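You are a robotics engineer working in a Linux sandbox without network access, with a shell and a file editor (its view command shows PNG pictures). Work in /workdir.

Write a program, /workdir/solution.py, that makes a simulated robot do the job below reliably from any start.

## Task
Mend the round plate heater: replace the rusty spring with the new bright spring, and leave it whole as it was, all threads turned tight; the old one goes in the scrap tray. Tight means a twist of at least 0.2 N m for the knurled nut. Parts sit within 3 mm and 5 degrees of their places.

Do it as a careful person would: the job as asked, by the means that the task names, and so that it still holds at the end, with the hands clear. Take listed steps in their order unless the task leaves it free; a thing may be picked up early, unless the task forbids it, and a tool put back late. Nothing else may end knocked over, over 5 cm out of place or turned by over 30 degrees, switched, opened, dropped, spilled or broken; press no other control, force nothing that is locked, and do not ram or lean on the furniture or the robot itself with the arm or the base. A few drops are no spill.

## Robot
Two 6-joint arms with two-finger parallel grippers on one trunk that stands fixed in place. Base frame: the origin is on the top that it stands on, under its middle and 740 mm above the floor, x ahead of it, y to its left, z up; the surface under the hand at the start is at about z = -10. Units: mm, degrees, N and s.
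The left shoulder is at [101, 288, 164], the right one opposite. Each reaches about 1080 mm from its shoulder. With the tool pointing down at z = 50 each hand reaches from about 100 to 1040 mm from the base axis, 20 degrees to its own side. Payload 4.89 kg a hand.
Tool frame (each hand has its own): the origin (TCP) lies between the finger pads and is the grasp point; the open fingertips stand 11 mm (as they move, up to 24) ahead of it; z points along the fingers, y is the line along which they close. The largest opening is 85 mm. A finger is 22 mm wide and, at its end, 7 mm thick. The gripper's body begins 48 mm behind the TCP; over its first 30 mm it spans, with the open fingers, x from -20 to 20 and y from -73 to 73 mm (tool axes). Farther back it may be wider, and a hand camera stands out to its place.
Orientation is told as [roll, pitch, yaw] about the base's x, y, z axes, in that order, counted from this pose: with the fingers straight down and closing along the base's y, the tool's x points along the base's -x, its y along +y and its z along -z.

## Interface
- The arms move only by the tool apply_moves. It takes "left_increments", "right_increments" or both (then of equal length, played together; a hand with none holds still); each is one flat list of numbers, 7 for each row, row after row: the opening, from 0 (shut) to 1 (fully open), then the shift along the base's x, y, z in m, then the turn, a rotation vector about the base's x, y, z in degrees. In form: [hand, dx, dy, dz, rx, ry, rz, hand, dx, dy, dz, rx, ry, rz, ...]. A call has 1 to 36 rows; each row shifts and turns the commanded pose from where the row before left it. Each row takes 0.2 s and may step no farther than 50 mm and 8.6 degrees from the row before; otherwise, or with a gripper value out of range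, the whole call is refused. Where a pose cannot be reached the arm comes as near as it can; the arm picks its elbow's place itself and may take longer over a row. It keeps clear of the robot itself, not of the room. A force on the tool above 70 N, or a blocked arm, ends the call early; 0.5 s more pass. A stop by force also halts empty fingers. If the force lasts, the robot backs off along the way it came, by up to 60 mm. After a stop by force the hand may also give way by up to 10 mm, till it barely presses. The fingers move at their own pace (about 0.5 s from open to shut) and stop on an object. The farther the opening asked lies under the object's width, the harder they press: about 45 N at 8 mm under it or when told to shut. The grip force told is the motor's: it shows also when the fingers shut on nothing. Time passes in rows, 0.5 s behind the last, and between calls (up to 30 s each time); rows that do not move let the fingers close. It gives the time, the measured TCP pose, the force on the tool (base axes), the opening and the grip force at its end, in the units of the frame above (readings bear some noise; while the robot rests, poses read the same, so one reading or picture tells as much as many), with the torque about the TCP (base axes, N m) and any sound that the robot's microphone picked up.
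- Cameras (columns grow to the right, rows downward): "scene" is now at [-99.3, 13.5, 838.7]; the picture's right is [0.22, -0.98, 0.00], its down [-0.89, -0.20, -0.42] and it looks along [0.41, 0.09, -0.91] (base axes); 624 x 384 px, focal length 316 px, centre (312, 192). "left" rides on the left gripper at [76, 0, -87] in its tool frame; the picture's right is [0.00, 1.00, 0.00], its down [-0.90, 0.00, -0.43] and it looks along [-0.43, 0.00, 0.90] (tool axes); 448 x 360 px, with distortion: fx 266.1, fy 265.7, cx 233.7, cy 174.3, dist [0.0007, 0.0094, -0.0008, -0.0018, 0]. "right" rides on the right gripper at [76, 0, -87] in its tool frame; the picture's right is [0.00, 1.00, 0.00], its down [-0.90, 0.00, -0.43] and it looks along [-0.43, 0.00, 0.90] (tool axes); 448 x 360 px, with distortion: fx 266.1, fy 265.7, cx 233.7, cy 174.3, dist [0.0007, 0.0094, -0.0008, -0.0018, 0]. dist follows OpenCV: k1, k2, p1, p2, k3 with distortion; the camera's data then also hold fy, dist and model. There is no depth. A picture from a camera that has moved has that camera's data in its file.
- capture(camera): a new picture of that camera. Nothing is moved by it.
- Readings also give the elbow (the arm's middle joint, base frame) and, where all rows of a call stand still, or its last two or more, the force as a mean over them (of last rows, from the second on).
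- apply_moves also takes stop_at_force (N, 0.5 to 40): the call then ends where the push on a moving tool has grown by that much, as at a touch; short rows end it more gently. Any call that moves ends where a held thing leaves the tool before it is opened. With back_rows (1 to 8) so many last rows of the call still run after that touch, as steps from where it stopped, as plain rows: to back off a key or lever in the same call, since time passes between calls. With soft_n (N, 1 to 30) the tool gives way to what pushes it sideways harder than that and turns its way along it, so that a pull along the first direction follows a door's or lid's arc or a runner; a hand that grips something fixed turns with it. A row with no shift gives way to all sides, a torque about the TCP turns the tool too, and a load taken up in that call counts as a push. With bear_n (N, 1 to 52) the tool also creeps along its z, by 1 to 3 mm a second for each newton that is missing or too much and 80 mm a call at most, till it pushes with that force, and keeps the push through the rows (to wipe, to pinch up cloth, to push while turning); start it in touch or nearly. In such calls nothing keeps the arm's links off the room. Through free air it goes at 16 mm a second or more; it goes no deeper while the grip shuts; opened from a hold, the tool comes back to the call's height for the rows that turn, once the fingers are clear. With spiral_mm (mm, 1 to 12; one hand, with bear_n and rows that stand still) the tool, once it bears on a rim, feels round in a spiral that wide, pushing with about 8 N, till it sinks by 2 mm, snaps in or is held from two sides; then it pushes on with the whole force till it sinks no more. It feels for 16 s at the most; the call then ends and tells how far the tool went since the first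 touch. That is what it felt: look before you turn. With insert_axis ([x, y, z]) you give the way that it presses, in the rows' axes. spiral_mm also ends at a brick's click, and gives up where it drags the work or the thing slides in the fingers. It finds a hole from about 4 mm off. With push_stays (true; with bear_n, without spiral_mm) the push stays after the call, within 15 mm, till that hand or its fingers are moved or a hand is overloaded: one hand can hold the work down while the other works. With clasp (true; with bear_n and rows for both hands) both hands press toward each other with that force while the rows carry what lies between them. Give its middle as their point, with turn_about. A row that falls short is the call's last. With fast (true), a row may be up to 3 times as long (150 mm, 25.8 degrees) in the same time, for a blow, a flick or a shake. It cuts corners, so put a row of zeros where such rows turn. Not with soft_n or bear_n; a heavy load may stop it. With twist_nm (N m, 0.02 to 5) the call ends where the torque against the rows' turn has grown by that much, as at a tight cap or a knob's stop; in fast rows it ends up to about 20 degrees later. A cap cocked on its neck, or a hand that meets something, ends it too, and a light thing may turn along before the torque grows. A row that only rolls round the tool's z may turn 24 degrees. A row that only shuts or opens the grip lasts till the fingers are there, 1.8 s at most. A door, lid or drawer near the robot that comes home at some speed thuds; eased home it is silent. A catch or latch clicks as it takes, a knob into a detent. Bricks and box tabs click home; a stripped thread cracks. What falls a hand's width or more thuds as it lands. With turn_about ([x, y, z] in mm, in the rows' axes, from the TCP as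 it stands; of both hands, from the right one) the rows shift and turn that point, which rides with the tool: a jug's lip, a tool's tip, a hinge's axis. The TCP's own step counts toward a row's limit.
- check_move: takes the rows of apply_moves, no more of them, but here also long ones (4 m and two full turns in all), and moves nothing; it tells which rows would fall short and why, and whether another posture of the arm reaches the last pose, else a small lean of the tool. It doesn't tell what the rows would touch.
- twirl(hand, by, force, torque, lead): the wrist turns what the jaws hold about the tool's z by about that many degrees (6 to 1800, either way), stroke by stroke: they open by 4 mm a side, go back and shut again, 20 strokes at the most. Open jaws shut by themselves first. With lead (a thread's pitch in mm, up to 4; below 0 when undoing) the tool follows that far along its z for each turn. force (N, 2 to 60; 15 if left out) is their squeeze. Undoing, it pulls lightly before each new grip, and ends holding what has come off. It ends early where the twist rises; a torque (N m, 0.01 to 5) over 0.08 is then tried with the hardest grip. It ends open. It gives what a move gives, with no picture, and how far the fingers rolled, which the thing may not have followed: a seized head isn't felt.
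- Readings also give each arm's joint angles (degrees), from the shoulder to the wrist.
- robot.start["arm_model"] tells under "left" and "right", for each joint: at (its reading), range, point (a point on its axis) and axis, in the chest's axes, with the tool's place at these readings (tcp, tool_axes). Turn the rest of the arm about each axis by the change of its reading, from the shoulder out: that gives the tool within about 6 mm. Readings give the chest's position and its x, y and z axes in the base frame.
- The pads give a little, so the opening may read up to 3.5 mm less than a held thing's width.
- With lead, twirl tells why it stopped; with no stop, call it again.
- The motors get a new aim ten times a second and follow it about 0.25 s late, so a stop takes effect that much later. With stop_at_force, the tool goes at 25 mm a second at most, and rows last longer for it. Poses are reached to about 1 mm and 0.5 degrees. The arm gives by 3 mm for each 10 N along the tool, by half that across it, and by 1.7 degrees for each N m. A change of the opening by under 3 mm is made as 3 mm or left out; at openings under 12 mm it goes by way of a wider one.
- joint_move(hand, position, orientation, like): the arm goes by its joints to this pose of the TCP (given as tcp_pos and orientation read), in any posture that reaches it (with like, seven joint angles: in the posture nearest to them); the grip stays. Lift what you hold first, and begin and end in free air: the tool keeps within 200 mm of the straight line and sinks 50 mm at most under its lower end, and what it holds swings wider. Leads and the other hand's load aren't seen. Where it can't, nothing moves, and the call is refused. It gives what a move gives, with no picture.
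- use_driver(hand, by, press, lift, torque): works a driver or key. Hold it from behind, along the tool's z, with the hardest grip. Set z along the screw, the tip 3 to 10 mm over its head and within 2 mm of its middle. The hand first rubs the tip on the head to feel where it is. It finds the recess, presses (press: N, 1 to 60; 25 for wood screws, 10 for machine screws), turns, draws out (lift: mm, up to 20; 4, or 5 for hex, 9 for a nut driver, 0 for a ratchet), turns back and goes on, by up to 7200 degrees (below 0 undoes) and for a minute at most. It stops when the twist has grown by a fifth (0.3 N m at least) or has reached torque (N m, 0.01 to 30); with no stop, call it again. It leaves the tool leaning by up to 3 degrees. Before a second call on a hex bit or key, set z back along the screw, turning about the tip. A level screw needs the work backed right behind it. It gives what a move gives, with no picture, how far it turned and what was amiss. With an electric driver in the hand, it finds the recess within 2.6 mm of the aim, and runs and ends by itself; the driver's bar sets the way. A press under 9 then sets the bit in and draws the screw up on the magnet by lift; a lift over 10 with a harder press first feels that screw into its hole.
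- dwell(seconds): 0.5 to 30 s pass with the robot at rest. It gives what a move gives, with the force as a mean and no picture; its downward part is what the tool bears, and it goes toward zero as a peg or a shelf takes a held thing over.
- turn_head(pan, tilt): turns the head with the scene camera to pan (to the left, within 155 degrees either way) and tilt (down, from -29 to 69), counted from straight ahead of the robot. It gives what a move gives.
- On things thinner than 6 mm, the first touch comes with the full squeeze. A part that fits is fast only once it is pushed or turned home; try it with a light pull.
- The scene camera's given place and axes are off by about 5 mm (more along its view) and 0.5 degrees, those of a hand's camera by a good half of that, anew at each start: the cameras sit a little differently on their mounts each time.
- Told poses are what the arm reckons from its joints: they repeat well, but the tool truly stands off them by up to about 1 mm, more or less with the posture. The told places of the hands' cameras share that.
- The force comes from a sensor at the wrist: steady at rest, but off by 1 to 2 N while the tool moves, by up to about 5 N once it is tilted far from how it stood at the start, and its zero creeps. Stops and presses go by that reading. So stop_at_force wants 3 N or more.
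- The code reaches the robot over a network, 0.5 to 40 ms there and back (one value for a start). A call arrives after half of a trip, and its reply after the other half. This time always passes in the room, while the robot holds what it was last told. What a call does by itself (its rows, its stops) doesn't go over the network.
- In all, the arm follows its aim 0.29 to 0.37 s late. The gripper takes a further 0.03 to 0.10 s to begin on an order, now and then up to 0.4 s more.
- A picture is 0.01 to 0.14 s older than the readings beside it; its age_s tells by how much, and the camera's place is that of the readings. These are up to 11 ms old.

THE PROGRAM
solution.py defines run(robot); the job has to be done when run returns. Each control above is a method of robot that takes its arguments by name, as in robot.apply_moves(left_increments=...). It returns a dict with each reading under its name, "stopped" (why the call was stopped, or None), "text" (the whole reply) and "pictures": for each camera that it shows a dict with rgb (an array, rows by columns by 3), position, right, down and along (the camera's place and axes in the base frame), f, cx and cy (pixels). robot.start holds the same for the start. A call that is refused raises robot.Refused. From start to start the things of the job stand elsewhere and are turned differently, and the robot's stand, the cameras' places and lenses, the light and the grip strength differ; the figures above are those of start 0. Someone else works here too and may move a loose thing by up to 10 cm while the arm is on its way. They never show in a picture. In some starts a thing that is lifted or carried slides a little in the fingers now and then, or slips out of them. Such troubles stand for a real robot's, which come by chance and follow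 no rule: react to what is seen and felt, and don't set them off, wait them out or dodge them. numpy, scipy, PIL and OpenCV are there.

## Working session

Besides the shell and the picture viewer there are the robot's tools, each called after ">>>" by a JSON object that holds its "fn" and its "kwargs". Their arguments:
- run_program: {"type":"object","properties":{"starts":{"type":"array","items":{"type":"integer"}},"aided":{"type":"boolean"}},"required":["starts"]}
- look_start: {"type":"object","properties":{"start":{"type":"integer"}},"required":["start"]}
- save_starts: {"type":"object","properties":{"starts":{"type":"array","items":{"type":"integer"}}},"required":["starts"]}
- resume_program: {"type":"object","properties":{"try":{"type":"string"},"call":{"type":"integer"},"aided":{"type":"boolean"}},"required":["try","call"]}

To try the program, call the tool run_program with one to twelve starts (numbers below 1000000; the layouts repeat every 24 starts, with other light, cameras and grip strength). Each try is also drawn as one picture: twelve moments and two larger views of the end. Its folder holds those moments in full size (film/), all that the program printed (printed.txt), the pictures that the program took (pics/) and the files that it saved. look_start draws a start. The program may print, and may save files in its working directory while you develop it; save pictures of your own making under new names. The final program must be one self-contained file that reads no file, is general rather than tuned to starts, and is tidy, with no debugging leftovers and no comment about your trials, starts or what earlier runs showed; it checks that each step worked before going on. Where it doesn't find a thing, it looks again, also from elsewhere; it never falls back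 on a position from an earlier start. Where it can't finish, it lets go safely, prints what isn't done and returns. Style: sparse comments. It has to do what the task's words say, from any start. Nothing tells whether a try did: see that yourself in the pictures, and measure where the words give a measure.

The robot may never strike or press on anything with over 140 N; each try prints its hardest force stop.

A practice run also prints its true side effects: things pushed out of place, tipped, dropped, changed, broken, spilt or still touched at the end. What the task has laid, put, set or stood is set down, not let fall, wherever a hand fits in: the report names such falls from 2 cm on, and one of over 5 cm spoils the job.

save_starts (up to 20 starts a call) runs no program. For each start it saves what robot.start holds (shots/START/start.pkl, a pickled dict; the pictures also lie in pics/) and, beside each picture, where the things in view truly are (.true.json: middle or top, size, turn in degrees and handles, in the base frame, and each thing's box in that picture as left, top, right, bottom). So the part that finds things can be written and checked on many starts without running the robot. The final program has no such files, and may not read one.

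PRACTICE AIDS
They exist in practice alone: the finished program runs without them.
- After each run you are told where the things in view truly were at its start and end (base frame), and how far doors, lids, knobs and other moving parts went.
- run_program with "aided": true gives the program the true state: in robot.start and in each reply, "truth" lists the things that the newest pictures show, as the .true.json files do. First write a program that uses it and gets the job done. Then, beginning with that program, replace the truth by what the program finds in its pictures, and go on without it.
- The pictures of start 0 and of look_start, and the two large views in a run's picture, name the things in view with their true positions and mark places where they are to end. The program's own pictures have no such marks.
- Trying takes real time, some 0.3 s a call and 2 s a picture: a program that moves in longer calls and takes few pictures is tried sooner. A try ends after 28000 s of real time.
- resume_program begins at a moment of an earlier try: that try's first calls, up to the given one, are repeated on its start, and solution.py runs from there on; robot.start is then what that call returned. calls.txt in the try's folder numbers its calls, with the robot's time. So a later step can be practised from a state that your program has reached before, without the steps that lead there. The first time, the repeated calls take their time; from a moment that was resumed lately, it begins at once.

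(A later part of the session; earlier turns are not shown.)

```bash
cd /workdir && ls && ls dev runs | head -100 && cat dev/vis.py
```

```text
dev
pics
runs
shots
show.py
solution.py
start0
dev:
aided1.py
base.py
cal9.pkl
lay.py
lg.sh
mont.py
pm.py
t1.py
t2.py
t3.py
t4.py
vis.py

runs:
003_start19
004_start0
005_start0
006_start0
008_start11
008_start12
008_start6
008_start9
009_start0
009_start10
009_start16
009_start2
009_start21
009_start23
009_start3
009_start5
009_start7
009_start8
import cv2
import numpy as np
from scipy import ndimage
from scipy.optimize import least_squares
from scipy.spatial.transform import Rotation

UP = np.array([0.0, 0.0, 1.0])


def turn(vector):
    """Rotation matrix of a rotation vector in degrees."""
    return cv2.Rodrigues(np.radians(np.asarray(vector, float)))[0]


def yawed(angle):
    return turn([0, 0, angle])


def heading(vector):
    return float(np.degrees(np.arctan2(vector[1], vector[0])))


def wrap(angle, period=360):
    return (angle + period / 2) % period - period / 2


def at(point, z):
    return np.array([point[0], point[1], z], float)


def apart(a, b):
    """Level distance."""
    return np.linalg.norm(np.asarray(a)[..., :2] - np.asarray(b)[..., :2], axis=-1)


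def compass(count):
    angles = np.arange(count) * 2 * np.pi / count
    return np.stack([np.cos(angles), np.sin(angles), np.zeros(count)], axis=1)


class Pose:
    def __init__(self, pos, axes=None):
        self.pos = np.array(pos, float)
        self.axes = np.eye(3) if axes is None else axes

    def __call__(self, points):
        return np.asarray(points) @ self.axes.T + self.pos

    def __mul__(self, other):
        return Pose(self(other.pos), self.axes @ other.axes)

    def inverse(self):
        return Pose(-self.pos @ self.axes, self.axes.T)

    def nudged(self, step):
        return Pose(self.pos + step[:3], turn(step[3:6]) @ self.axes)

    @property
    def yaw(self):
        return heading(self.axes[:, 0])

    @property
    def lean(self):
        return float(np.degrees(np.arccos(min(1.0, abs(self.axes[2, 2])))))


class View:
    """A picture with the geometry of its camera."""

    def __init__(self, picture, mount=None):
        axes = np.stack([picture["right"], picture["down"], picture["along"]], axis=1)
        self.told = Pose(picture["position"], Rotation.from_matrix(axes).as_matrix())
        self.camera = self.told if mount is None else self.told * mount
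        self.focal = np.array([picture["f"], picture.get("fy", picture["f"])])
        self.centre = np.array([picture["cx"], picture["cy"]])
        self.dist = np.array(picture.get("dist", np.zeros(5)), float)
        self.rgb = cv2.GaussianBlur(np.asarray(picture["rgb"], np.float32), (0, 0), 0.6)
        red, green, blue = cv2.split(self.rgb)
        grey = (red + green + blue) / 3
        self.layers = {
            "any": np.dstack([grey, 1.5 * (red - green), red / 2 + green / 2 - blue]),
            "blue": blue - (red + 2 * green) / 3,
            "yellow": (red + green) / 2 - blue,
            "ungreen": red - green,
        }

    def project(self, points):
        local = (np.asarray(points, float) - self.camera.pos) @ self.camera.axes
        depth = np.maximum(local[..., 2], 1.0)
        x, y = np.clip(local[..., 0] / depth, -4, 4), np.clip(local[..., 1] / depth, -4, 4)
        k1, k2, p1, p2, k3 = self.dist
        r2 = x * x + y * y
        gain = 1 + r2 * (k1 + r2 * (k2 + r2 * k3))
        u = x * gain + 2 * p1 * x * y + p2 * (r2 + 2 * x * x)
        v = y * gain + p1 * (r2 + 2 * y * y) + 2 * p2 * x * y
        return np.stack([u, v], axis=-1) * self.focal + self.centre

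    def lift(self, points, z):
        """Slides points along their lines of sight to the height z."""
        ray = np.asarray(points, float) - self.camera.pos
        return self.camera.pos + ray * (z - self.camera.pos[2]) / ray[..., 2:]

    def shows(self, pixels, margin=3):
        size = np.array(self.rgb.shape[1::-1])
        return np.all((pixels >= margin) & (pixels <= size - 1 - margin), axis=-1)


def sample(image, pixels):
    """Image values at a two-dimensional array of pixels."""
    return cv2.remap(image, pixels.astype(np.float32), None, cv2.INTER_LINEAR, borderMode=cv2.BORDER_REPLICATE)


class Outline:
    """Edge points of a flat face, their outward normals and the depth of the wall below."""

    def __init__(self, points, normals, layer="any", wall=0.0):
        self.points, self.normals, self.layer, self.wall = points, normals, layer, wall


def ring_outline(radius, hole=0.0, z=0.0):
    rim, bore = compass(40), compass(20 if hole else 0) if hole else np.zeros((0, 3))
    return Outline(np.vstack([rim * radius, bore * hole]) + z * UP, np.vstack([rim, -bore]))


def find_edges(view, outline, pose, reach):
    """For each visible outline point: the point, its picture normal, the edge found along it and a weight."""
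    points, normals = outline.points, outline.normals
    facing = np.sum((pose.inverse()(view.camera.pos) - points) * normals, axis=1) > 0
    points = points - np.outer(facing * outline.wall, UP)
    pixels = view.project(pose(points))
    along = view.project(pose(points + 0.2 * np.cross(UP, normals))) - pixels
    across = np.stack([-along[:, 1], along[:, 0]], axis=1)
    across /= np.linalg.norm(across, axis=1, keepdims=True) + 1e-9
    steps = np.arange(-reach - 1, reach + 1.01, 0.25)
    profile = sample(view.layers[outline.layer], pixels[:, None] + steps[:, None] * across[:, None])
    drop = profile[:, :-8] - profile[:, 8:]
    drop = np.linalg.norm(drop, axis=2) if drop.ndim == 3 else drop
    drop = ndimage.gaussian_filter1d(drop, 1.0, axis=1, mode="nearest")
    best = np.argmax(drop, axis=1)
    strength = drop.max(axis=1)
    good = view.shows(pixels, reach + 2) & (best > 0) & (best < drop.shape[1] - 1) & (strength > 3)
    edges = pixels + steps[4:-4][best, None] * across
    return points[good], across[good], edges[good], np.minimum(1, strength[good] / 15)


def edge_misses(view, found, pose):
    points, across, edges, _ = found
    return np.sum((view.project(pose(points)) - edges) * across, axis=1)


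def fit(views, outlines, pose, slack, reaches=(4, 2.5, 2)):
    """Fits a pose to edges; slack is how far each of its six values may stray. Gives it with the share of edges met."""
    slack = np.array(slack, float)
    free = slack > 0
    pairs = [(view, outline) for view in views for outline in outlines]

    def moved(values):
        step = np.zeros(6)
        step[free] = values
        return pose.nudged(step)

    def misses(values):
        trial = moved(values)
        return np.concatenate([edge_misses(view, f, trial) for (view, _), f in zip(pairs, found)])

    values = np.zeros(free.sum())
    for reach in reaches:
        found = [find_edges(view, outline, moved(values), reach) for view, outline in pairs]
        weights = np.concatenate([f[3] for f in found])
        values = least_squares(lambda v: np.append(misses(v) * weights, 0.5 * v / slack[free]), values,
                               loss="cauchy", f_scale=reach / 4, max_nfev=12).x
    total = sum(len(outline.points) for _, outline in pairs)
    return moved(values), np.sum(np.abs(misses(values)) < 1.0) / total


def polygon_outline(corners, spacing, z, layer):
    """Outline of a polygon whose corners run anticlockwise."""
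    points, normals = [], []
    corners = np.array([at(corner, z) for corner in corners])
    for a, b in zip(corners, np.roll(corners, -1, axis=0)):
        length = np.linalg.norm(b - a)
        for share in np.linspace(0.15, 0.85, int(length / spacing)):
            points.append(a + share * (b - a))
            normals.append(np.cross(b - a, UP) / length)
    return Outline(np.array(points), np.array(normals), layer)


def bracket_outline():
    """The blue three-armed plate, counted from the top of its knob."""
    points, normals = [], []
    for side in (-1, 1):
        for x in np.linspace(24, 50, 7):
            points.append([x, side * (16.5 - 0.102 * x), 0])
            normals.append([0.1, side * 0.995, 0])
    arcs = ((52, 11.2, range(-75, 76, 15)), (52, -3.75, range(0, 360, 30)), (0, 24, range(45, 76, 10)))
    for x, radius, angles in arcs:
        for angle in angles:
            way = yawed(angle)[:, 0]
            points.append(way * abs(radius) + [x, 0, 0])
            normals.append(way * np.sign(radius))
    thirds = [yawed(angle).T for angle in (0, 120, 240)]
    return Outline(np.vstack([points @ third for third in thirds]) - 32 * UP,
                   np.vstack([normals @ third for third in thirds]), "blue", wall=6.0)
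```

```bash
cd /workdir && cat dev/aided1.py
```

```text
import numpy as np, cv2, pickle, time
from scipy.spatial.transform import Rotation as Rot
np.set_printoptions(suppress=True,precision=2,linewidth=200)
R0=np.diag([-1.,1.,-1.])
def rot_of(o): return Rot.from_euler('xyz',o,degrees=True).as_matrix()@R0
def Rz(a): return Rot.from_euler('z',a,degrees=True).as_matrix()
LOG=open('log.txt','w')
def P(*a): print(*a,file=LOG,flush=True)
class Arm:
    def __init__(s,robot,side):
        s.r=robot;s.side=side;s.last=robot.start;s.n=0
        s.p=s.rd('tcp_pos');s.yaw=0.;s.g=85
    def rd(s,k): return np.array(s.last[s.side+'_'+k],float)
    def log(s,t=''):
        ex=[l for l in s.last['text'].split('\n') if not l.startswith(('left_','right_','chest','head','time','left joints'))]
        P(t,'t',s.last['time_s'],'cmd',s.p,'p',s.rd('tcp_pos'),s.rd('orientation'),'F',s.rd('wrist_force'),s.rd('ft_torque'),'w',s.rd('gripper_width'),s.rd('gripper_force'),str(ex)[:150] if ex else '')
    def rows(s,rs,**kw):
        rs=np.array(rs,float);s.g=rs[-1,0]
        p0,y0=s.p.copy(),s.yaw
        for i in range(0,len(rs),36):
            s.last=s.r.apply_moves(**{s.side+'_increments':(rs[i:i+36]/[85,1e3,1e3,1e3,1,1,1]).ravel().tolist()},**kw)
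            if s.last['stopped']: break
        s.p=s.p+rs[:,1:4].sum(0);s.yaw+=rs[:,6].sum()
        if s.last['stopped']:
            s.p[2]=s.rd('tcp_pos')[2];j=s.rd('joint angles');s.yaw=j[6]-j[0]
        if np.linalg.norm(s.rd('wrist_force'))<2.5:
            e=s.rd('tcp_pos')-s.p
            s.p=s.p+np.where(abs(e)>0.9,e,0)
    def go(s,*ps,yaw=None,g=None,step=45,hold=0,**kw):
        rs=[];p=s.p;g=s.g if g is None else g
        ps=ps or [s.p]
        L=[np.linalg.norm((np.array(b)-np.array(a))[:2]) for a,b in zip([s.p]+list(ps),ps)]
        for i,q in enumerate(ps):
            d=np.array(q,float)-p;dy=(yaw-s.yaw) if yaw is not None and i==np.argmax(L) else 0
            n=int(max(1,np.ceil(np.linalg.norm(d)/step),np.ceil(abs(dy)/(8.5 if np.linalg.norm(d)>0 else 24))))
            rs+=[[g,*(d/n),0,0,dy/n]]*n;p=np.array(q,float)
        s.rows(rs+[[g,0,0,0,0,0,0]]*hold,**kw)
    def snap(s,name):
        r=s.r.capture(camera=s.side);s.n+=1
        pickle.dump(r,open('%02d_%s.pkl'%(s.n,name),'wb'))
        P('  ',name,[(t['name'][:9],t['centre'],t['yaw'],t['tilt']) for t in r['truth'] if 'centre' in t and np.linalg.norm(np.array(t['centre'][:2])-s.p[:2])<22])
        return r
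def things(r,name): return [t for t in r['truth'] if t['name']==name]
def at(p,z): return np.array([p[0],p[1],z],float)
def run(robot):
    t0=time.time()
    T=robot.start
    a=Arm(robot,'left')
    nuts=np.array([t['centre'] for t in things(T,'knurled nut')])
    c=nuts.mean(0);zb=c[2]-74
    ang=np.angle(np.mean(((nuts-c)@[1,1j,0])*np.exp(-2j*np.pi*np.arange(3)/3)))
    nuts=np.array([c+52*np.array([np.cos(ang+k*2*np.pi/3),np.sin(ang+k*2*np.pi/3),0]) for k in range(3)])
    a.go(at(a.p,330),[270,20,300],yaw=-60);a.snap('survey')
    a.go([280,60,220],yaw=-165);a.snap('survey')
    for yaw,z,off in((-165,150,60),(-80,125,45),(0,160,76),(90,125,45)):
        a.go(at(c+Rz(yaw)@[off,0,0],zb+z),yaw=yaw);r=a.snap('cal')
    park=[c+[d,150,0] for d in (-50,10,70)]
    parkb=c+[50,-170,0]
    for k,n in enumerate(nuts):
        a.go(at(n,zb+125),g=42)
        j1=a.rd('joint angles')[0]
        a.go(yaw=-168-j1);a.snap('hover_nut')
        a.go(at(n,zb+93));a.log('down')
        for i in range(7):
            rs=[[20,0,0,0,0,0,0]]+[[20,0,0,24/360,0,0,24]]*14
            if i==0: a.rows(rs[:1]);a.log('grip');a.snap('nut_on');rs=rs[1:]
            if i<6: rs+=[[34,0,0,0,0,0,0]]+[[34,0,0,0,0,0,-24]]*14
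            a.rows(rs);a.log('undo')
        a.go(a.p+[0,0,12],stop_at_force=6);a.log('lift')
        a.go(at(n,zb+130));a.go(yaw=0);a.snap('nut_held')
        a.go(at(park[k],zb+130),at(park[k],zb+35));a.snap('nut_held')
        a.go(at(park[k],zb+22),step=2,stop_at_force=3);a.log('set')
        a.go(g=40);a.go(at(a.p,zb+70));a.snap('nut_parked');a.go(at(a.p,zb+130))
    hy=np.degrees(ang)%120-60
    a.go(at(c+[50,0,0],zb+135),g=85);r=a.snap('nonuts')
    a.go(at(c,zb+135),yaw=hy,g=45);a.snap('hover_knob')
    a.go(at(c,zb+102));a.go(g=12);a.log('knob');a.snap('knob_on')
    a.go(a.p+[0,0,25],stop_at_force=8);a.log('lift');a.go(at(c,zb+150));a.snap('knob_held')
    a.go(at(parkb,zb+150),at(parkb,zb+52));a.snap('knob_held')
    a.go(at(parkb,zb+35),step=2,stop_at_force=4);a.log('set')
    a.go(g=45);a.go(at(a.p,zb+90));a.snap('knob_parked')
    a.go(at(a.p,zb+130),at(c+[50,0,0],zb+130),yaw=0,g=85);r=a.snap('nobracket')
    old=np.array(things(r,'rusty spring')[0]['centre']);k0=np.argmin(np.linalg.norm(nuts-old,axis=1));n=nuts[k0]
    P('rusty',k0)
    a.go(at(n,zb+115),g=36);a.snap('hover_old')
    a.go(at(n,zb+66));a.go(g=12);a.log('old');a.snap('old_on')
    a.go(a.p+[0,0,55],stop_at_force=8);a.log('lift');a.go(at(n,zb+140));r=a.snap('old_held')
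    tray=np.array([t for t in things(T,'scrap tray') if 'top' in t][0]['top'])
    a.go(at(tray,zb+140),yaw=-150);r=a.snap('over_tray')
    tt=[t for t in things(r,'scrap tray') if 'top' in t];P(tt,tray)
    if tt: tray=np.array(tt[0]['top'])
    a.go(at(tray,zb+60));a.log();a.go(at(tray,zb+25),step=2,stop_at_force=3);a.log('tray');a.go(g=30);a.go(at(a.p,zb+100));r=a.snap('in_tray')
    sp=things(T,'bright spring')[0];s=np.array(sp['centre'])
    yaw=-150 if s[1]<120 else -100
    a.go(at(a.p,zb+130),at(s-Rz(yaw)@[-30,0,0]*0,zb+130),yaw=yaw,g=85);r=a.snap('new_high')
    a.go(at(s,zb+80),g=40);r=a.snap('new_hover')
    ss=[t for t in things(r,'bright spring') if t['centre'][2]<zb+30];P(ss,s)
    if ss and np.linalg.norm(ss[0]['centre']-s)>3:
        s=np.array(ss[0]['centre']);a.go(at(s,zb+80));a.snap('new_hover')
    a.go(at(s,s[2]+22));a.go(g=12);a.log('new');a.snap('new_on')
    a.go(at(s,zb+140),at(c+[50,0,0],zb+140),yaw=0);r=a.snap('new_held')
    def insert(n,z0,z1,name):
        for off in ((2.2,0),(0,1.5),(0,0)):
            a.go(at(n+[*off,0],z0));a.log(name+' above')
            a.go(at(a.p,z1 if off==(0,0) else z0-10),step=2.5,stop_at_force=4);a.log(name+' off %s depth %.1f'%(off,z0-a.p[2]))
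            if off!=(0,0): a.go(at(a.p,z0))
        if z0-a.p[2]<8:
            a.rows([[a.g,0,0,0,0,0,0]]*2,bear_n=6,spiral_mm=4);a.log('spiral');P(a.last['text'][:400]);a.p=a.rd('tcp_pos')
    a.go(at(n,zb+135));a.snap('new_over')
    insert(n,zb+123,zb+60,'spring')
    a.go(g=32);a.go(at(a.p,zb+130));a.snap('new_in')
    a.go(at(parkb,zb+130),at(parkb,zb+90),yaw=hy,g=45);a.snap('knob_parked')
    a.go(at(parkb,zb+42));a.go(g=12);a.log('knob')
    a.go(at(parkb,zb+150),at(c,zb+150),at(c,zb+135));a.snap('knob_over')
    insert(c,zb+127,zb+96,'bracket')
    a.go(g=45);a.go(at(a.p,zb+135));a.snap('knob_in')
    for k,n in enumerate(nuts):
        a.go(at(park[k],zb+130),at(park[k],zb+70),yaw=0,g=42);a.snap('nut_parked')
        a.go(at(park[k],zb+27));a.go(g=20);a.log('nut')
        a.go(at(park[k],zb+130),at(n,zb+130));a.snap('nut_over')
        insert(n,zb+112,zb+92,'nut');a.snap('nut_in')
        j1=a.rd('joint angles')[0]
        for i in range(9):
            a.go(g=34);a.go(yaw=168-j1)
            a.rows([[22,0,0,0,0,0,0]]+[[22,0,0,-24/360,0,0,-24]]*14,twist_nm=0.15);a.log('do')
            if a.last['stopped']: break
        a.snap('nut_down')
        if k==0:
            a.go(g=0);a.log('hard')
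            for i in range(8):
                a.rows([[0,0,0,0,0,0,-2]]+[[0,0,0,0,0,0,0]]*2);a.log('step')
                if abs(a.rd('ft_torque')[2])>0.6: break
        if k==1:
            a.last=robot.twirl(hand='left',by=60,torque=0.35,lead=1.0);a.log('twirl');P(a.last['text'][:300]);a.p=a.rd('tcp_pos');j=a.rd('joint angles');a.yaw=j[6]-j[0]
        if k==2:
            a.go(g=0);a.rows([[0,0,0,0,0,0,-1.5]]*20,twist_nm=0.3);a.log('slow')
        a.snap('nut_tight')
        a.go(g=40);a.go(at(a.p,zb+130));a.go(yaw=0)
    a.go(at(c+[50,0,0],zb+150),g=85);r=a.snap('end')
    print('real',time.time()-t0)
```

```bash
cd /workdir && cat dev/t2.py; echo ------; cat dev/t3.py; echo ------; cat dev/t4.py; echo -----; cat dev/pm.py; echo ----; cat dev/mont.py; echo ----; cat dev/lay.py; cat dev/lg.sh
```

```text
import sys;sys.path.insert(0,'dev')
from pm import *
from vis import *
import glob
np.set_printoptions(suppress=True,precision=2,linewidth=200)
def truth(r,n): return [np.array(t['centre'],float) for t in r['truth'] if t['name']==n]
out={}
for s in (0,2,3,5,7,8,10,16,21,23):
    L=[load(f) for f in sorted(glob.glob(f'runs/009_start{s}/0[1-7]_*'))]
    nuts=np.array([t['centre'] for t in __import__('json').load(open(f'shots/{s}/pics/000_scene.true.json'))['things'] if t['name']=='knurled nut'])+[0,0,8]
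    c=nuts.mean(0);ang=np.degrees(np.angle(np.mean(((nuts-c)@[1,1j,0])*np.exp(-2j*np.pi*np.arange(3)/3))))
    views=[View(p) for p,r in L]
    h0=Pose(c,yawed(ang))
    x=np.zeros(12)
    def outl(x):
        o=ring_outline(13+x[9],3.5+x[10])
        return Outline(np.vstack([o.points+d*(52+x[11]) for d in compass(3)]),np.tile(o.normals,(3,1)))
    def setup(x):
        m=Pose(x[:3],turn(x[3:6]))
        for v in views: v.camera=v.told*m
        return h0.nudged(np.array([x[6],x[7],0,0,0,x[8]]))
    for reach in (8,6,4,3,2,2):
        h=setup(x);o=outl(x)
        if reach>4:
            k=np.tile(np.arange(60)<40,3);o2=Outline(o.points[k],o.normals[k])
        else: o2=o
        F=[find_edges(v,o2,h,reach) for v in views]
        idx=[np.argmin(np.linalg.norm(f[0][:,None]-o.points,axis=2),1) if len(f[0]) else np.zeros(0,int) for f in F]
        def res(x):
            h=setup(x);o=outl(x)
            return np.concatenate([edge_misses(v,(o.points[i],)+f[1:],h)*f[3] for v,f,i in zip(views,F,idx)]+[x[:6]/[8,8,8,1,1,1],x[9:]*(30 if reach>4 else .1)])
        x=least_squares(res,x,loss='cauchy',f_scale=reach/4).x
    h=setup(x);r=res(x)
    print(s,x,'n',len(r),'med',np.median(abs(r)).round(2))
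    out[s]=(x[:6],h.pos,h.axes)
    m=Pose(x[:3],turn(x[3:6]))
    errs=[]
    for v in views:
        for d in compass(3):
            p,q=fit([v],[ring_outline(12.9,3.5)],Pose(h(d*52)),[3,3,0,0,0,0])
            if q>.7: errs.append(apart(p.pos,h(d*52)))
    print('   ',np.array(errs))
pickle.dump(out,open('dev/cal9.pkl','wb'))
------
import sys;sys.path.insert(0,'dev')
from pm import *
from vis import *
import glob
np.set_printoptions(suppress=True,precision=2,linewidth=200)
cal=pickle.load(open('dev/cal9.pkl','rb'))
def V(s,n):
    x=cal[s][0];p,r=load(glob.glob(f'runs/009_start{s}/{n}_*')[0]);v=View(p,Pose(x[:3],turn(x[3:])));v.r=r;return v
def H(s): return Pose(cal[s][1]-[0,0,82],cal[s][2])
def ortho(v,pose,z,half,res):
    g=np.arange(-half,half+res/2,res);X,Y=np.meshgrid(g,-g)
    im=sample(v.rgb,v.project(pose(np.dstack([X,Y,X*0+z])))).clip(0,255)
    im=(255*(im/255)**0.7).astype(np.uint8)
    for k in range(-int(half//10)*10,int(half)+1,10):
        i=int(round((k+half)/res));im[i,::4]=(255,255,0) if k==0 else 200;im[::4,i]=(255,255,0) if k==0 else 200
    return im
if __name__=='__main__':
    ims=[ortho(V(0,'42'),H(0),28,85,.25),ortho(V(0,'22'),H(0),66,85,.25),ortho(V(16,'42'),H(16),66,85,.25)]
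    v=V(5,'32');t=[t for t in v.r['truth'] if 'top' in t][0]
    ims.append(ortho(v,Pose(at(t['top'],0),yawed(t['yaw'])),t['top'][2]+21,85,.25))
    sheet(ims,2)
------
import sys;sys.path.insert(0,'dev')
from t3 import *
rim=Outline(compass(90)*75+25*UP,compass(90),'ungreen')
lab=polygon_outline([(15.5,-43),(39.3,-56.3),(39.3,-29.7)],2,28,'yellow')
br=bracket_outline();knob=ring_outline(11.5)
def tool(v):
    d=pickle.load(open(f'shots/{s}/start.pkl','rb'))
    T=Pose(d['left_tcp_pos'],Rotation.from_euler('xyz',d['left_orientation'],degrees=True).as_matrix())
    return v.told*View(d['pictures']['left']).told.inverse()*T
def rv(p): return Rotation.from_matrix(p.axes).as_euler('xyz',degrees=True)
for s in cal:
    print('==',s)
    h=H(s);o=[]
    for n in ('05','22','23','25','28','37','41','42','58'):
        p,q=fit([V(s,n)],[rim,lab],h,[5,5,0,0,0,5],(6,3,2));d=h.inverse()*p
        o.append('%s:%.1f,%.1f,%.1f(%.1f)'%(n,*d.pos[:2],d.yaw,q))
    print(' '.join(o))
    o=[]
    for n in ('08','09','10','44','49','54'):
        v=V(s,n);T=tool(v);v.camera=T.inverse()*v.camera
        p,q=fit([v],[ring_outline(13.1,3.45)],Pose([0,0,-13]),[3,1,5,.5,8,0],(7,4,2,2))
        o.append('%.1f,%.1f,%.1f/%.1f(%.1f)'%(*p.pos,rv(p)[1],q))
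    print('  nut',' '.join(o));o=[]
    for n in ('36','37','38'):
        v=V(s,n);T=tool(v);v.camera=T.inverse()*v.camera
        p,q=fit([v],[ring_outline(9.2,4.7)],Pose([0,0,-6]),[3,1,5,.5,8,0],(5,4,2,2))
        o.append('%.1f,%.1f,%.1f/%.1f(%.1f)'%(*p.pos,rv(p)[1],q))
    for n in ('24','25','41'):
        v=V(s,n);T=tool(v);v.camera=T.inverse()*v.camera
        p,q=fit([v],[br,knob],Pose([0,0,-4],yawed(180)),[3,1,5,1,8,8],(5,4,2,2))
        o.append('| %.1f,%.1f,%.1f/%.1f,%.1f(%.1f)'%(*p.pos,rv(p)[1],wrap(p.yaw-180),q))
    print('  spr',' '.join(o))
-----
import sys,numpy as np,cv2,pickle
def load(f):
    r=pickle.load(open(f,'rb'));return list(r['pictures'].values())[0],r
def sheet(ims,cols,out='pics/m.png',names=None):
    ims=[np.ascontiguousarray(i) for i in ims]
    if names:
        for im,n in zip(ims,names): cv2.putText(im,n,(3,12),0,0.4,(255,255,0),1)
    H=max(i.shape[0] for i in ims);W=max(i.shape[1] for i in ims)
    ims=[np.pad(i,((0,H-i.shape[0]),(0,W-i.shape[1]),(0,0))) for i in ims]
    while len(ims)%cols: ims.append(ims[0]*0)
    cv2.imwrite(out,np.vstack([np.hstack(ims[i:i+cols]) for i in range(0,len(ims),cols)])[...,::-1])
if __name__=='__main__':
    cols=int(sys.argv[1]);sc=float(sys.argv[2]);fs=sys.argv[3:]
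    sheet([cv2.resize(load(f)[0]['rgb'],None,fx=sc,fy=sc,interpolation=cv2.INTER_CUBIC if sc>1 else cv2.INTER_AREA) for f in fs],cols,names=['/'.join(f.split('/')[-2:])[9:-4] for f in fs])
----
import sys,numpy as np,cv2
out=sys.argv[1];cols=int(sys.argv[2]);sc=float(sys.argv[3]);fs=sys.argv[4:]
ims=[]
for f in fs:
    im=cv2.imread(f); im=cv2.resize(im,None,fx=sc,fy=sc,interpolation=cv2.INTER_CUBIC if sc>1 else cv2.INTER_AREA)
    cv2.putText(im,'/'.join(f.split('/')[-3::2]),(3,12),0,0.4,(0,255,255),1); ims.append(im)
H=max(i.shape[0] for i in ims);W=max(i.shape[1] for i in ims)
ims=[np.pad(i,((0,H-i.shape[0]),(0,W-i.shape[1]),(0,0))) for i in ims]
while len(ims)%cols: ims.append(ims[0]*0)
cv2.imwrite(out,np.vstack([np.hstack(ims[i:i+cols]) for i in range(0,len(ims),cols)]))
----
import json,os,collections
G=collections.defaultdict(list)
for s in sorted(map(int,os.listdir('shots'))):
    f=f'shots/{s}/pics/000_scene.true.json'
    if not os.path.exists(f): continue
    T=json.load(open(f))['things'];h=T[0]
    sp=[t for t in T if t['name']=='bright spring' and t['centre'][2]<h['centre'][2]-10];tr=[t for t in T if 'top' in t]
    I=lambda v:tuple(int(x) for x in v)
    d=(I(h['centre'][:2]),I(sp[0]['centre'][:2])+(sp[0]['tilt'],) if sp else None,I(tr[0]['top'][:2]) if tr else None)
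    for e in G[s%24]:
        if abs(e[0][0][0]-d[0][0])+abs(e[0][0][1]-d[0][1])<4 and (d[1] is None or e[0][1] is None or abs(e[0][1][0]-d[1][0])<4): e[1].append(s);break
    else: G[s%24].append((d,[s]))
for k in sorted(G): print(k,*G[k])
sed -e "s/\['stopped: \?//" -e 's/(left hand): the force on the tool changed by as much as was asked.*/FORCE/' -e 's/  */ /g' -e 's/\[ /[/g' -e 's/\.0\b//g' "$@"
```

```bash
cd /workdir && python3 dev/mont.py pics/m.png 3 1 shots/0/pics/000_scene.png shots/11/pics/000_scene.png shots/12/pics/000_scene.png shots/2036/pics/000_scene.png shots/9/pics/000_scene.png shots/6/pics/000_scene.png && python3 dev/lay.py; cat shots/0/pics/000_scene.true.json | head -c 2500; ls runs/008_start11 runs/008_start12
```

```text
0 (((357, 126), (195, 55, 0), (171, -29)), [0, 24, 2016])
1 (((332, 71), (117, 67, 0), (270, -117)), [1, 2017, 480001])
2 (((387, 27), (166, 36, 0), (248, -150)), [2]) (((399, 76), (178, 84, 0), (260, -101)), [2018])
3 (((381, 79), (259, 85, 0), (279, -65)), [3, 2019])
4 (((318, -34), (149, 49, 0), (122, -108)), [4, 480004]) (((376, -74), (207, 9, 0), (180, -148)), [2020])
5 (((265, 12), (176, 168, 0), (190, -153)), [5, 2021])
6 (((257, 46), (98, -14, 0), (138, -157)), [6, 2022, 480006])
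7 (((378, 75), (258, 128, 0), (251, -128)), [7]) (((328, 77), (208, 130, 0), (201, -126)), [2023])
8 (((293, 84), (244, -13, 0), (179, -131)), [8, 2024])
9 (((319, 58), (81, 222, 0), (189, -107)), [9, 2025, 480009])
10 (((289, 42), (170, 154, 0), (162, -122)), [10, 2026])
11 (((348, 88), (143, 177, 90), (111, 95)), [11, 35, 2027, 480011])
12 (((395, 5), (152, -22, 90), (220, -186)), [12])
13 (((301, 41), (117, 87, 0), (132, -59)), [13, 2029, 480013])
14 (((363, 90), (128, 133, 0), (190, -118)), [14, 2030]) (((306, 48), (71, 91, 0), (133, -160)), [480014])
15 (((353, 52), (200, 191, 0), (268, -135)), [39, 480015, 720015])
16 (((325, 79), (180, 109, 0), (164, -46)), [16, 1000, 2032])
17 (((292, 25), (132, -21, 0), (130, -178)), [17]) (((332, 83), (172, 38, 0), (169, -120)), [1001, 2033, 480017])
18 (((352, 2), (234, 56, 0), (112, -25)), [18, 2034, 480018])
19 (((-197, -99), (-56, -179, 0), None), [19]) (((297, 103), (156, 183, 0), (248, -100)), [43, 67, 2035, 480019, 720019])
20 (((380, 77), (181, 27, 90), (256, -117)), [20]) (((281, 88), (81, 38, 90), (157, -105)), [2036, 480020])
21 (((418, 118), (258, 193, 0), (181, 61)), [21, 2037])
22 (((345, 60), (123, -15, 0), (144, 157)), [22, 2038, 480022])
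23 (((364, 42), (202, 67, 0), (165, -85)), [23, 2039])
{"time_s": 0.0, "things": [{"name": "round plate heater", "centre": [357.0, 126.0, 39.0], "size": [150.0, 160.0, 79.0], "yaw": -93.0, "tilt": 0, "foot_top_z": [-1.0, 79.0], "box": [281, 139, 331, 189]}, {"name": "bright spring", "centre": [195.0, 55.0, 15.0], "size": [19.0, 18.0, 32.0], "yaw": -30.0, "tilt": 0, "foot_top_z": [-1.0, 31.0], "box": [315, 212, 322, 222]}, {"name": "bright spring", "centre": [376.0, 80.0, 43.0], "size": [19.0, 18.0, 32.0], "yaw": -93.0, "tilt": 0, "foot_top_z": [27.0, 59.0]}, {"name": "bright spring", "centre": [381.0, 170.0, 43.0], "size": [19.0, 18.0, 32.0], "yaw": -93.0, "tilt": 0, "foot_top_z": [27.0, 59.0]}, {"name": "spring bracket", "centre": [339.0, 127.0, 78.0], "size": [113.0, 102.0, 38.0], "yaw": -93.0, "tilt": 0, "foot_top_z": [59.0, 97.0], "box": [290, 144, 328, 176]}, {"name": "knurled nut", "centre": [300.0, 130.0, 73.0], "size": [26.0, 26.0, 16.0], "yaw": -93.0, "tilt": 0, "foot_top_z": [65.0, 81.0], "box": [296, 164, 306, 174]}, {"name": "knurled nut", "centre": [376.0, 80.0, 73.0], "size": [26.0, 26.0, 16.0], "yaw": -93.0, "tilt": 0, "foot_top_z": [65.0, 81.0], "box": [319, 145, 328, 155]}, {"name": "knurled nut", "centre": [381.0, 170.0, 73.0], "size": [26.0, 26.0, 16.0], "yaw": -93.0, "tilt": 0, "foot_top_z": [65.0, 81.0], "box": [289, 138, 298, 148]}, {"name": "rusty spring", "centre": [300.0, 130.0, 43.0], "size": [19.0, 18.0, 32.0], "yaw": -93.0, "tilt": 0, "foot_top_z": [27.0, 59.0]}, {"name": "scrap tray", "top": [171.0, -29.0, 3.0], "size": [104.0, 79.0], "yaw": -176.0}, {"name": "leaflet", "centre": [618.0, 20.0, 123.0], "size": [420.0, 193.0, 265.0], "yaw": -94.0, "tilt": 0, "foot_top_z": [-10.0, 256.0], "box": [287, 12, 449, 144]}, {"name": "green project board",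 "centre": [325.0, 13.0, 2.0], "size": [740.0, 340.0, 23.0], "yaw": -92.0, "tilt": 0, "foot_top_z": [-10.0, 13.0], "box": [212, 113, 470, 267]}]}runs/008_start11:
calls.txt
film
film.png
p0.pkl
p1.pkl
p2.pkl
pics
printed.txt
solution.py

runs/008_start12:
calls.txt
film
film.png
p0.pkl
p1.pkl
p2.pkl
pics
printed.txt
solution.py
```

View /workdir/pics/m.png

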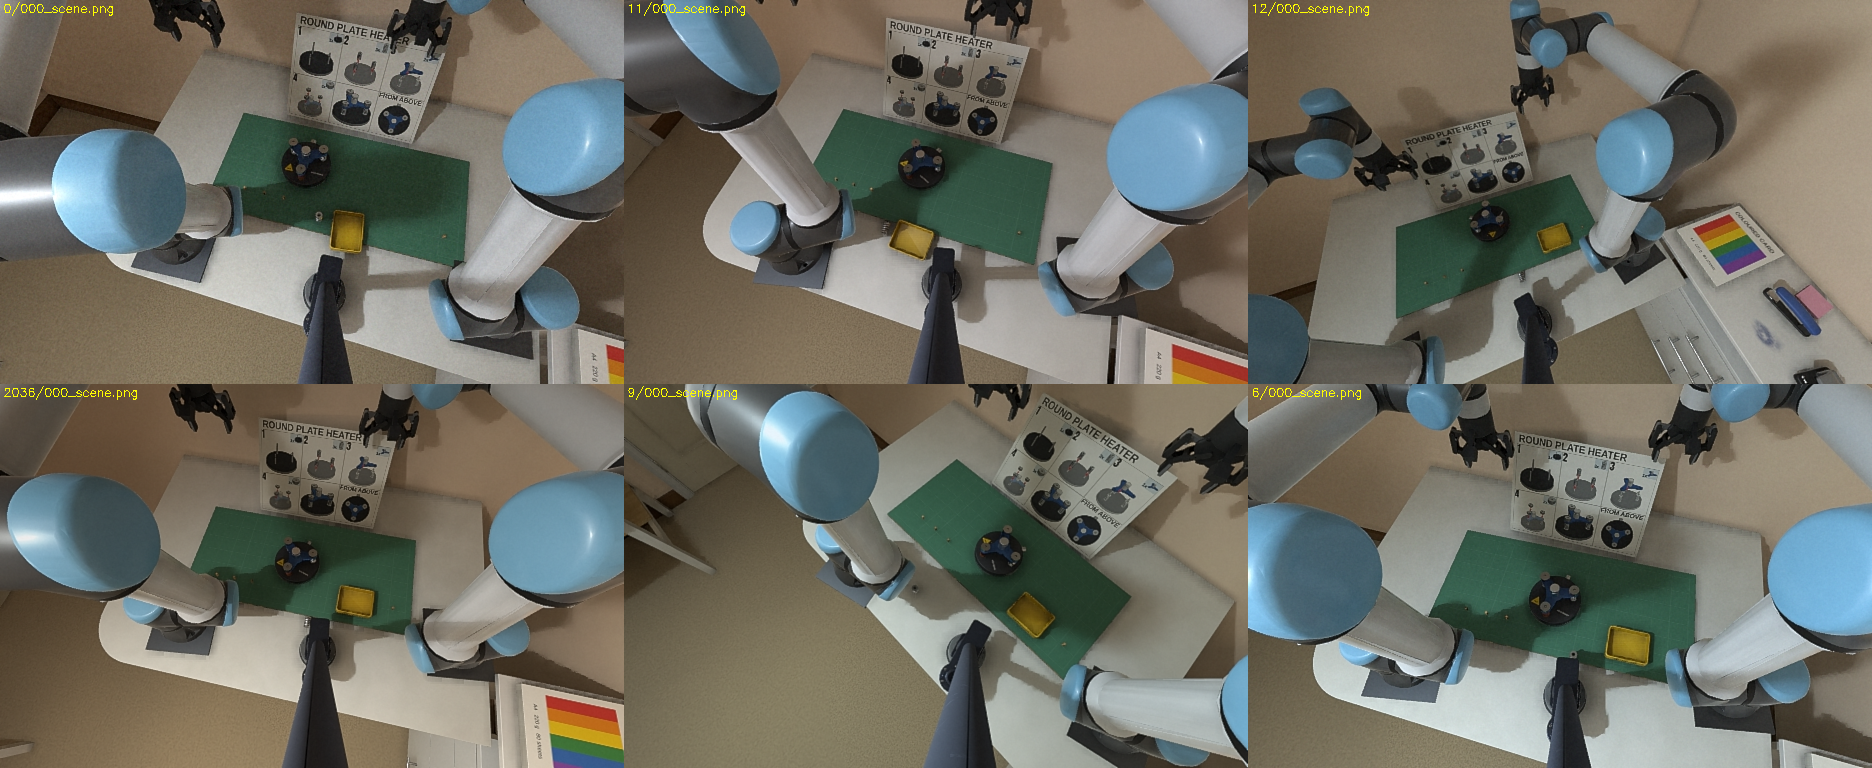

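```bash
cd /workdir && R=runs/009_start0 && python3 dev/pm.py 4 1 $R/01_* $R/02_* $R/03_* $R/05_* $R/07_* $R/09_* $R/11_* $R/27_* $R/28_* $R/29_* $R/33_* $R/34_* $R/35_* $R/38_* $R/41_* $R/44_*; cat runs/008_start11/solution.py | head -60
```

```text
import numpy as np, cv2, pickle
from scipy.spatial.transform import Rotation as Rot
np.set_printoptions(suppress=True,precision=2,linewidth=200)
R0=np.diag([-1.,1.,-1.])
def rot_of(o): return Rot.from_euler('xyz',o,degrees=True).as_matrix()@R0
class Arm:
    def __init__(s,robot,side):
        s.r=robot;s.side=side;s.last=robot.start
        s.p=np.array(s.last[side+'_tcp_pos'],float);s.R=rot_of(s.last[side+'_orientation']);s.g=min(1,s.last[side+'_gripper_width']/85)
    def rd(s,k): return np.array(s.last[s.side+'_'+k])
    def sync(s):
        s.p=s.rd('tcp_pos').astype(float);s.R=rot_of(s.rd('orientation'))
    def log(s,t=''):
        print(t,'t',s.last['time_s'],'p',s.rd('tcp_pos'),s.rd('orientation'),'F',s.rd('wrist_force'),s.rd('ft_torque'),'w',s.rd('gripper_width'),s.rd('gripper_force'),'j',s.rd('joint angles'),'stop',s.last['stopped'])
    def go(s,p=None,o=None,g=None,step=40,n=None,hold=0,**kw):
        p=s.p if p is None else np.array(p,float)
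        R=s.R if o is None else rot_of(o)
        if g is not None: s.g=g/85
        rv=Rot.from_matrix(R@s.R.T).as_rotvec(degrees=True)
        d=p-s.p
        n=n or int(max(1,np.ceil(np.linalg.norm(d)/step),np.ceil(np.linalg.norm(rv)/8)))
        rows=[[s.g,*(d/n/1000),*(rv/n)]]*n+[[s.g,0,0,0,0,0,0]]*hold
        for i in range(0,len(rows),36):
            s.last=s.r.apply_moves(**{s.side+'_increments':[float(x) for r in rows[i:i+36] for x in r]},**kw)
        s.p,s.R=p,R
        if s.last['stopped'] or kw: s.sync()
        return s.last
    def snap(s,name):
        r=s.r.capture(camera=s.side)
        pickle.dump(r,open(name+'.pkl','wb'))
        return r
def things(r,name): return [t for t in r['truth'] if t['name']==name]
import time
def rows(a,rs,**kw):
    a.last=a.r.apply_moves(**{a.side+'_increments':[float(x) for r in rs for x in r]},**kw)
def run(robot):
    t0=time.time();print('T0',t0%10000)
    a=Arm(robot,'left')
    a.go([380,100,330]);a.go([350,100,200]);a.log()
    for d in ([0,0,0],[.2,0,0],[.2,0,0],[.2,0,0],[.2,0,0],[-.2,0,0],[-.2,0,0],[-.2,0,0],[0,.3,0],[0,.3,0],[0,-.3,0],[0,-.3,0],[0,0,.3],[0,0,.3],[0,0,-.3],[0,0,-.3],[0,0,-20],[0,0,20],[0,0,-20],[0,0,20]):
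        rows(a,[[1,*np.array(d)/1000,0,0,0]]);print(d,a.rd('tcp_pos'),a.rd('orientation'),a.last['time_s'])
    rows(a,[[1,0,0,0,0,0,-24]]*7);a.log()
    for ang,n in ((72,4),(36,8),(25.8,11)):
        try:
            rows(a,[[1,0,0,0,0,0,ang]]*n,fast=True);a.log('fast%d'%ang)
            rows(a,[[1,0,0,0,0,0,-ang]]*n,fast=True);a.log('fast%d'%ang)
        except robot.Refused as e: print('ref',e)
    rows(a,[[1,0,0,0,0,0,24]]*7);a.log()
    a.sync()
    for p,yaw in (([98,-14,45],0),([98,-14,45],-170),([81,222,40],0),([81,222,40],-90)):
        d=np.array(p)-a.p
        t=time.time()
        r=robot.check_move(left_increments=[1,0,0,0,0,0,yaw,1,d[0]/1000,d[1]/1000,0,0,0,0,1,0,0,d[2]/1000,0,0,0]);print({k:v for k,v in r.items() if k not in('truth','pictures')},time.time()-t)
    a.go([250,0,200],[0,0,-170]);a.snap('p0')
    a.go([250,0,200],[0,-45,-170]);a.log();a.snap('p1')
    a.go([170,170,250],[0,-45,-130]);a.log();a.snap('p2')
    print('T1',time.time()%10000)
```

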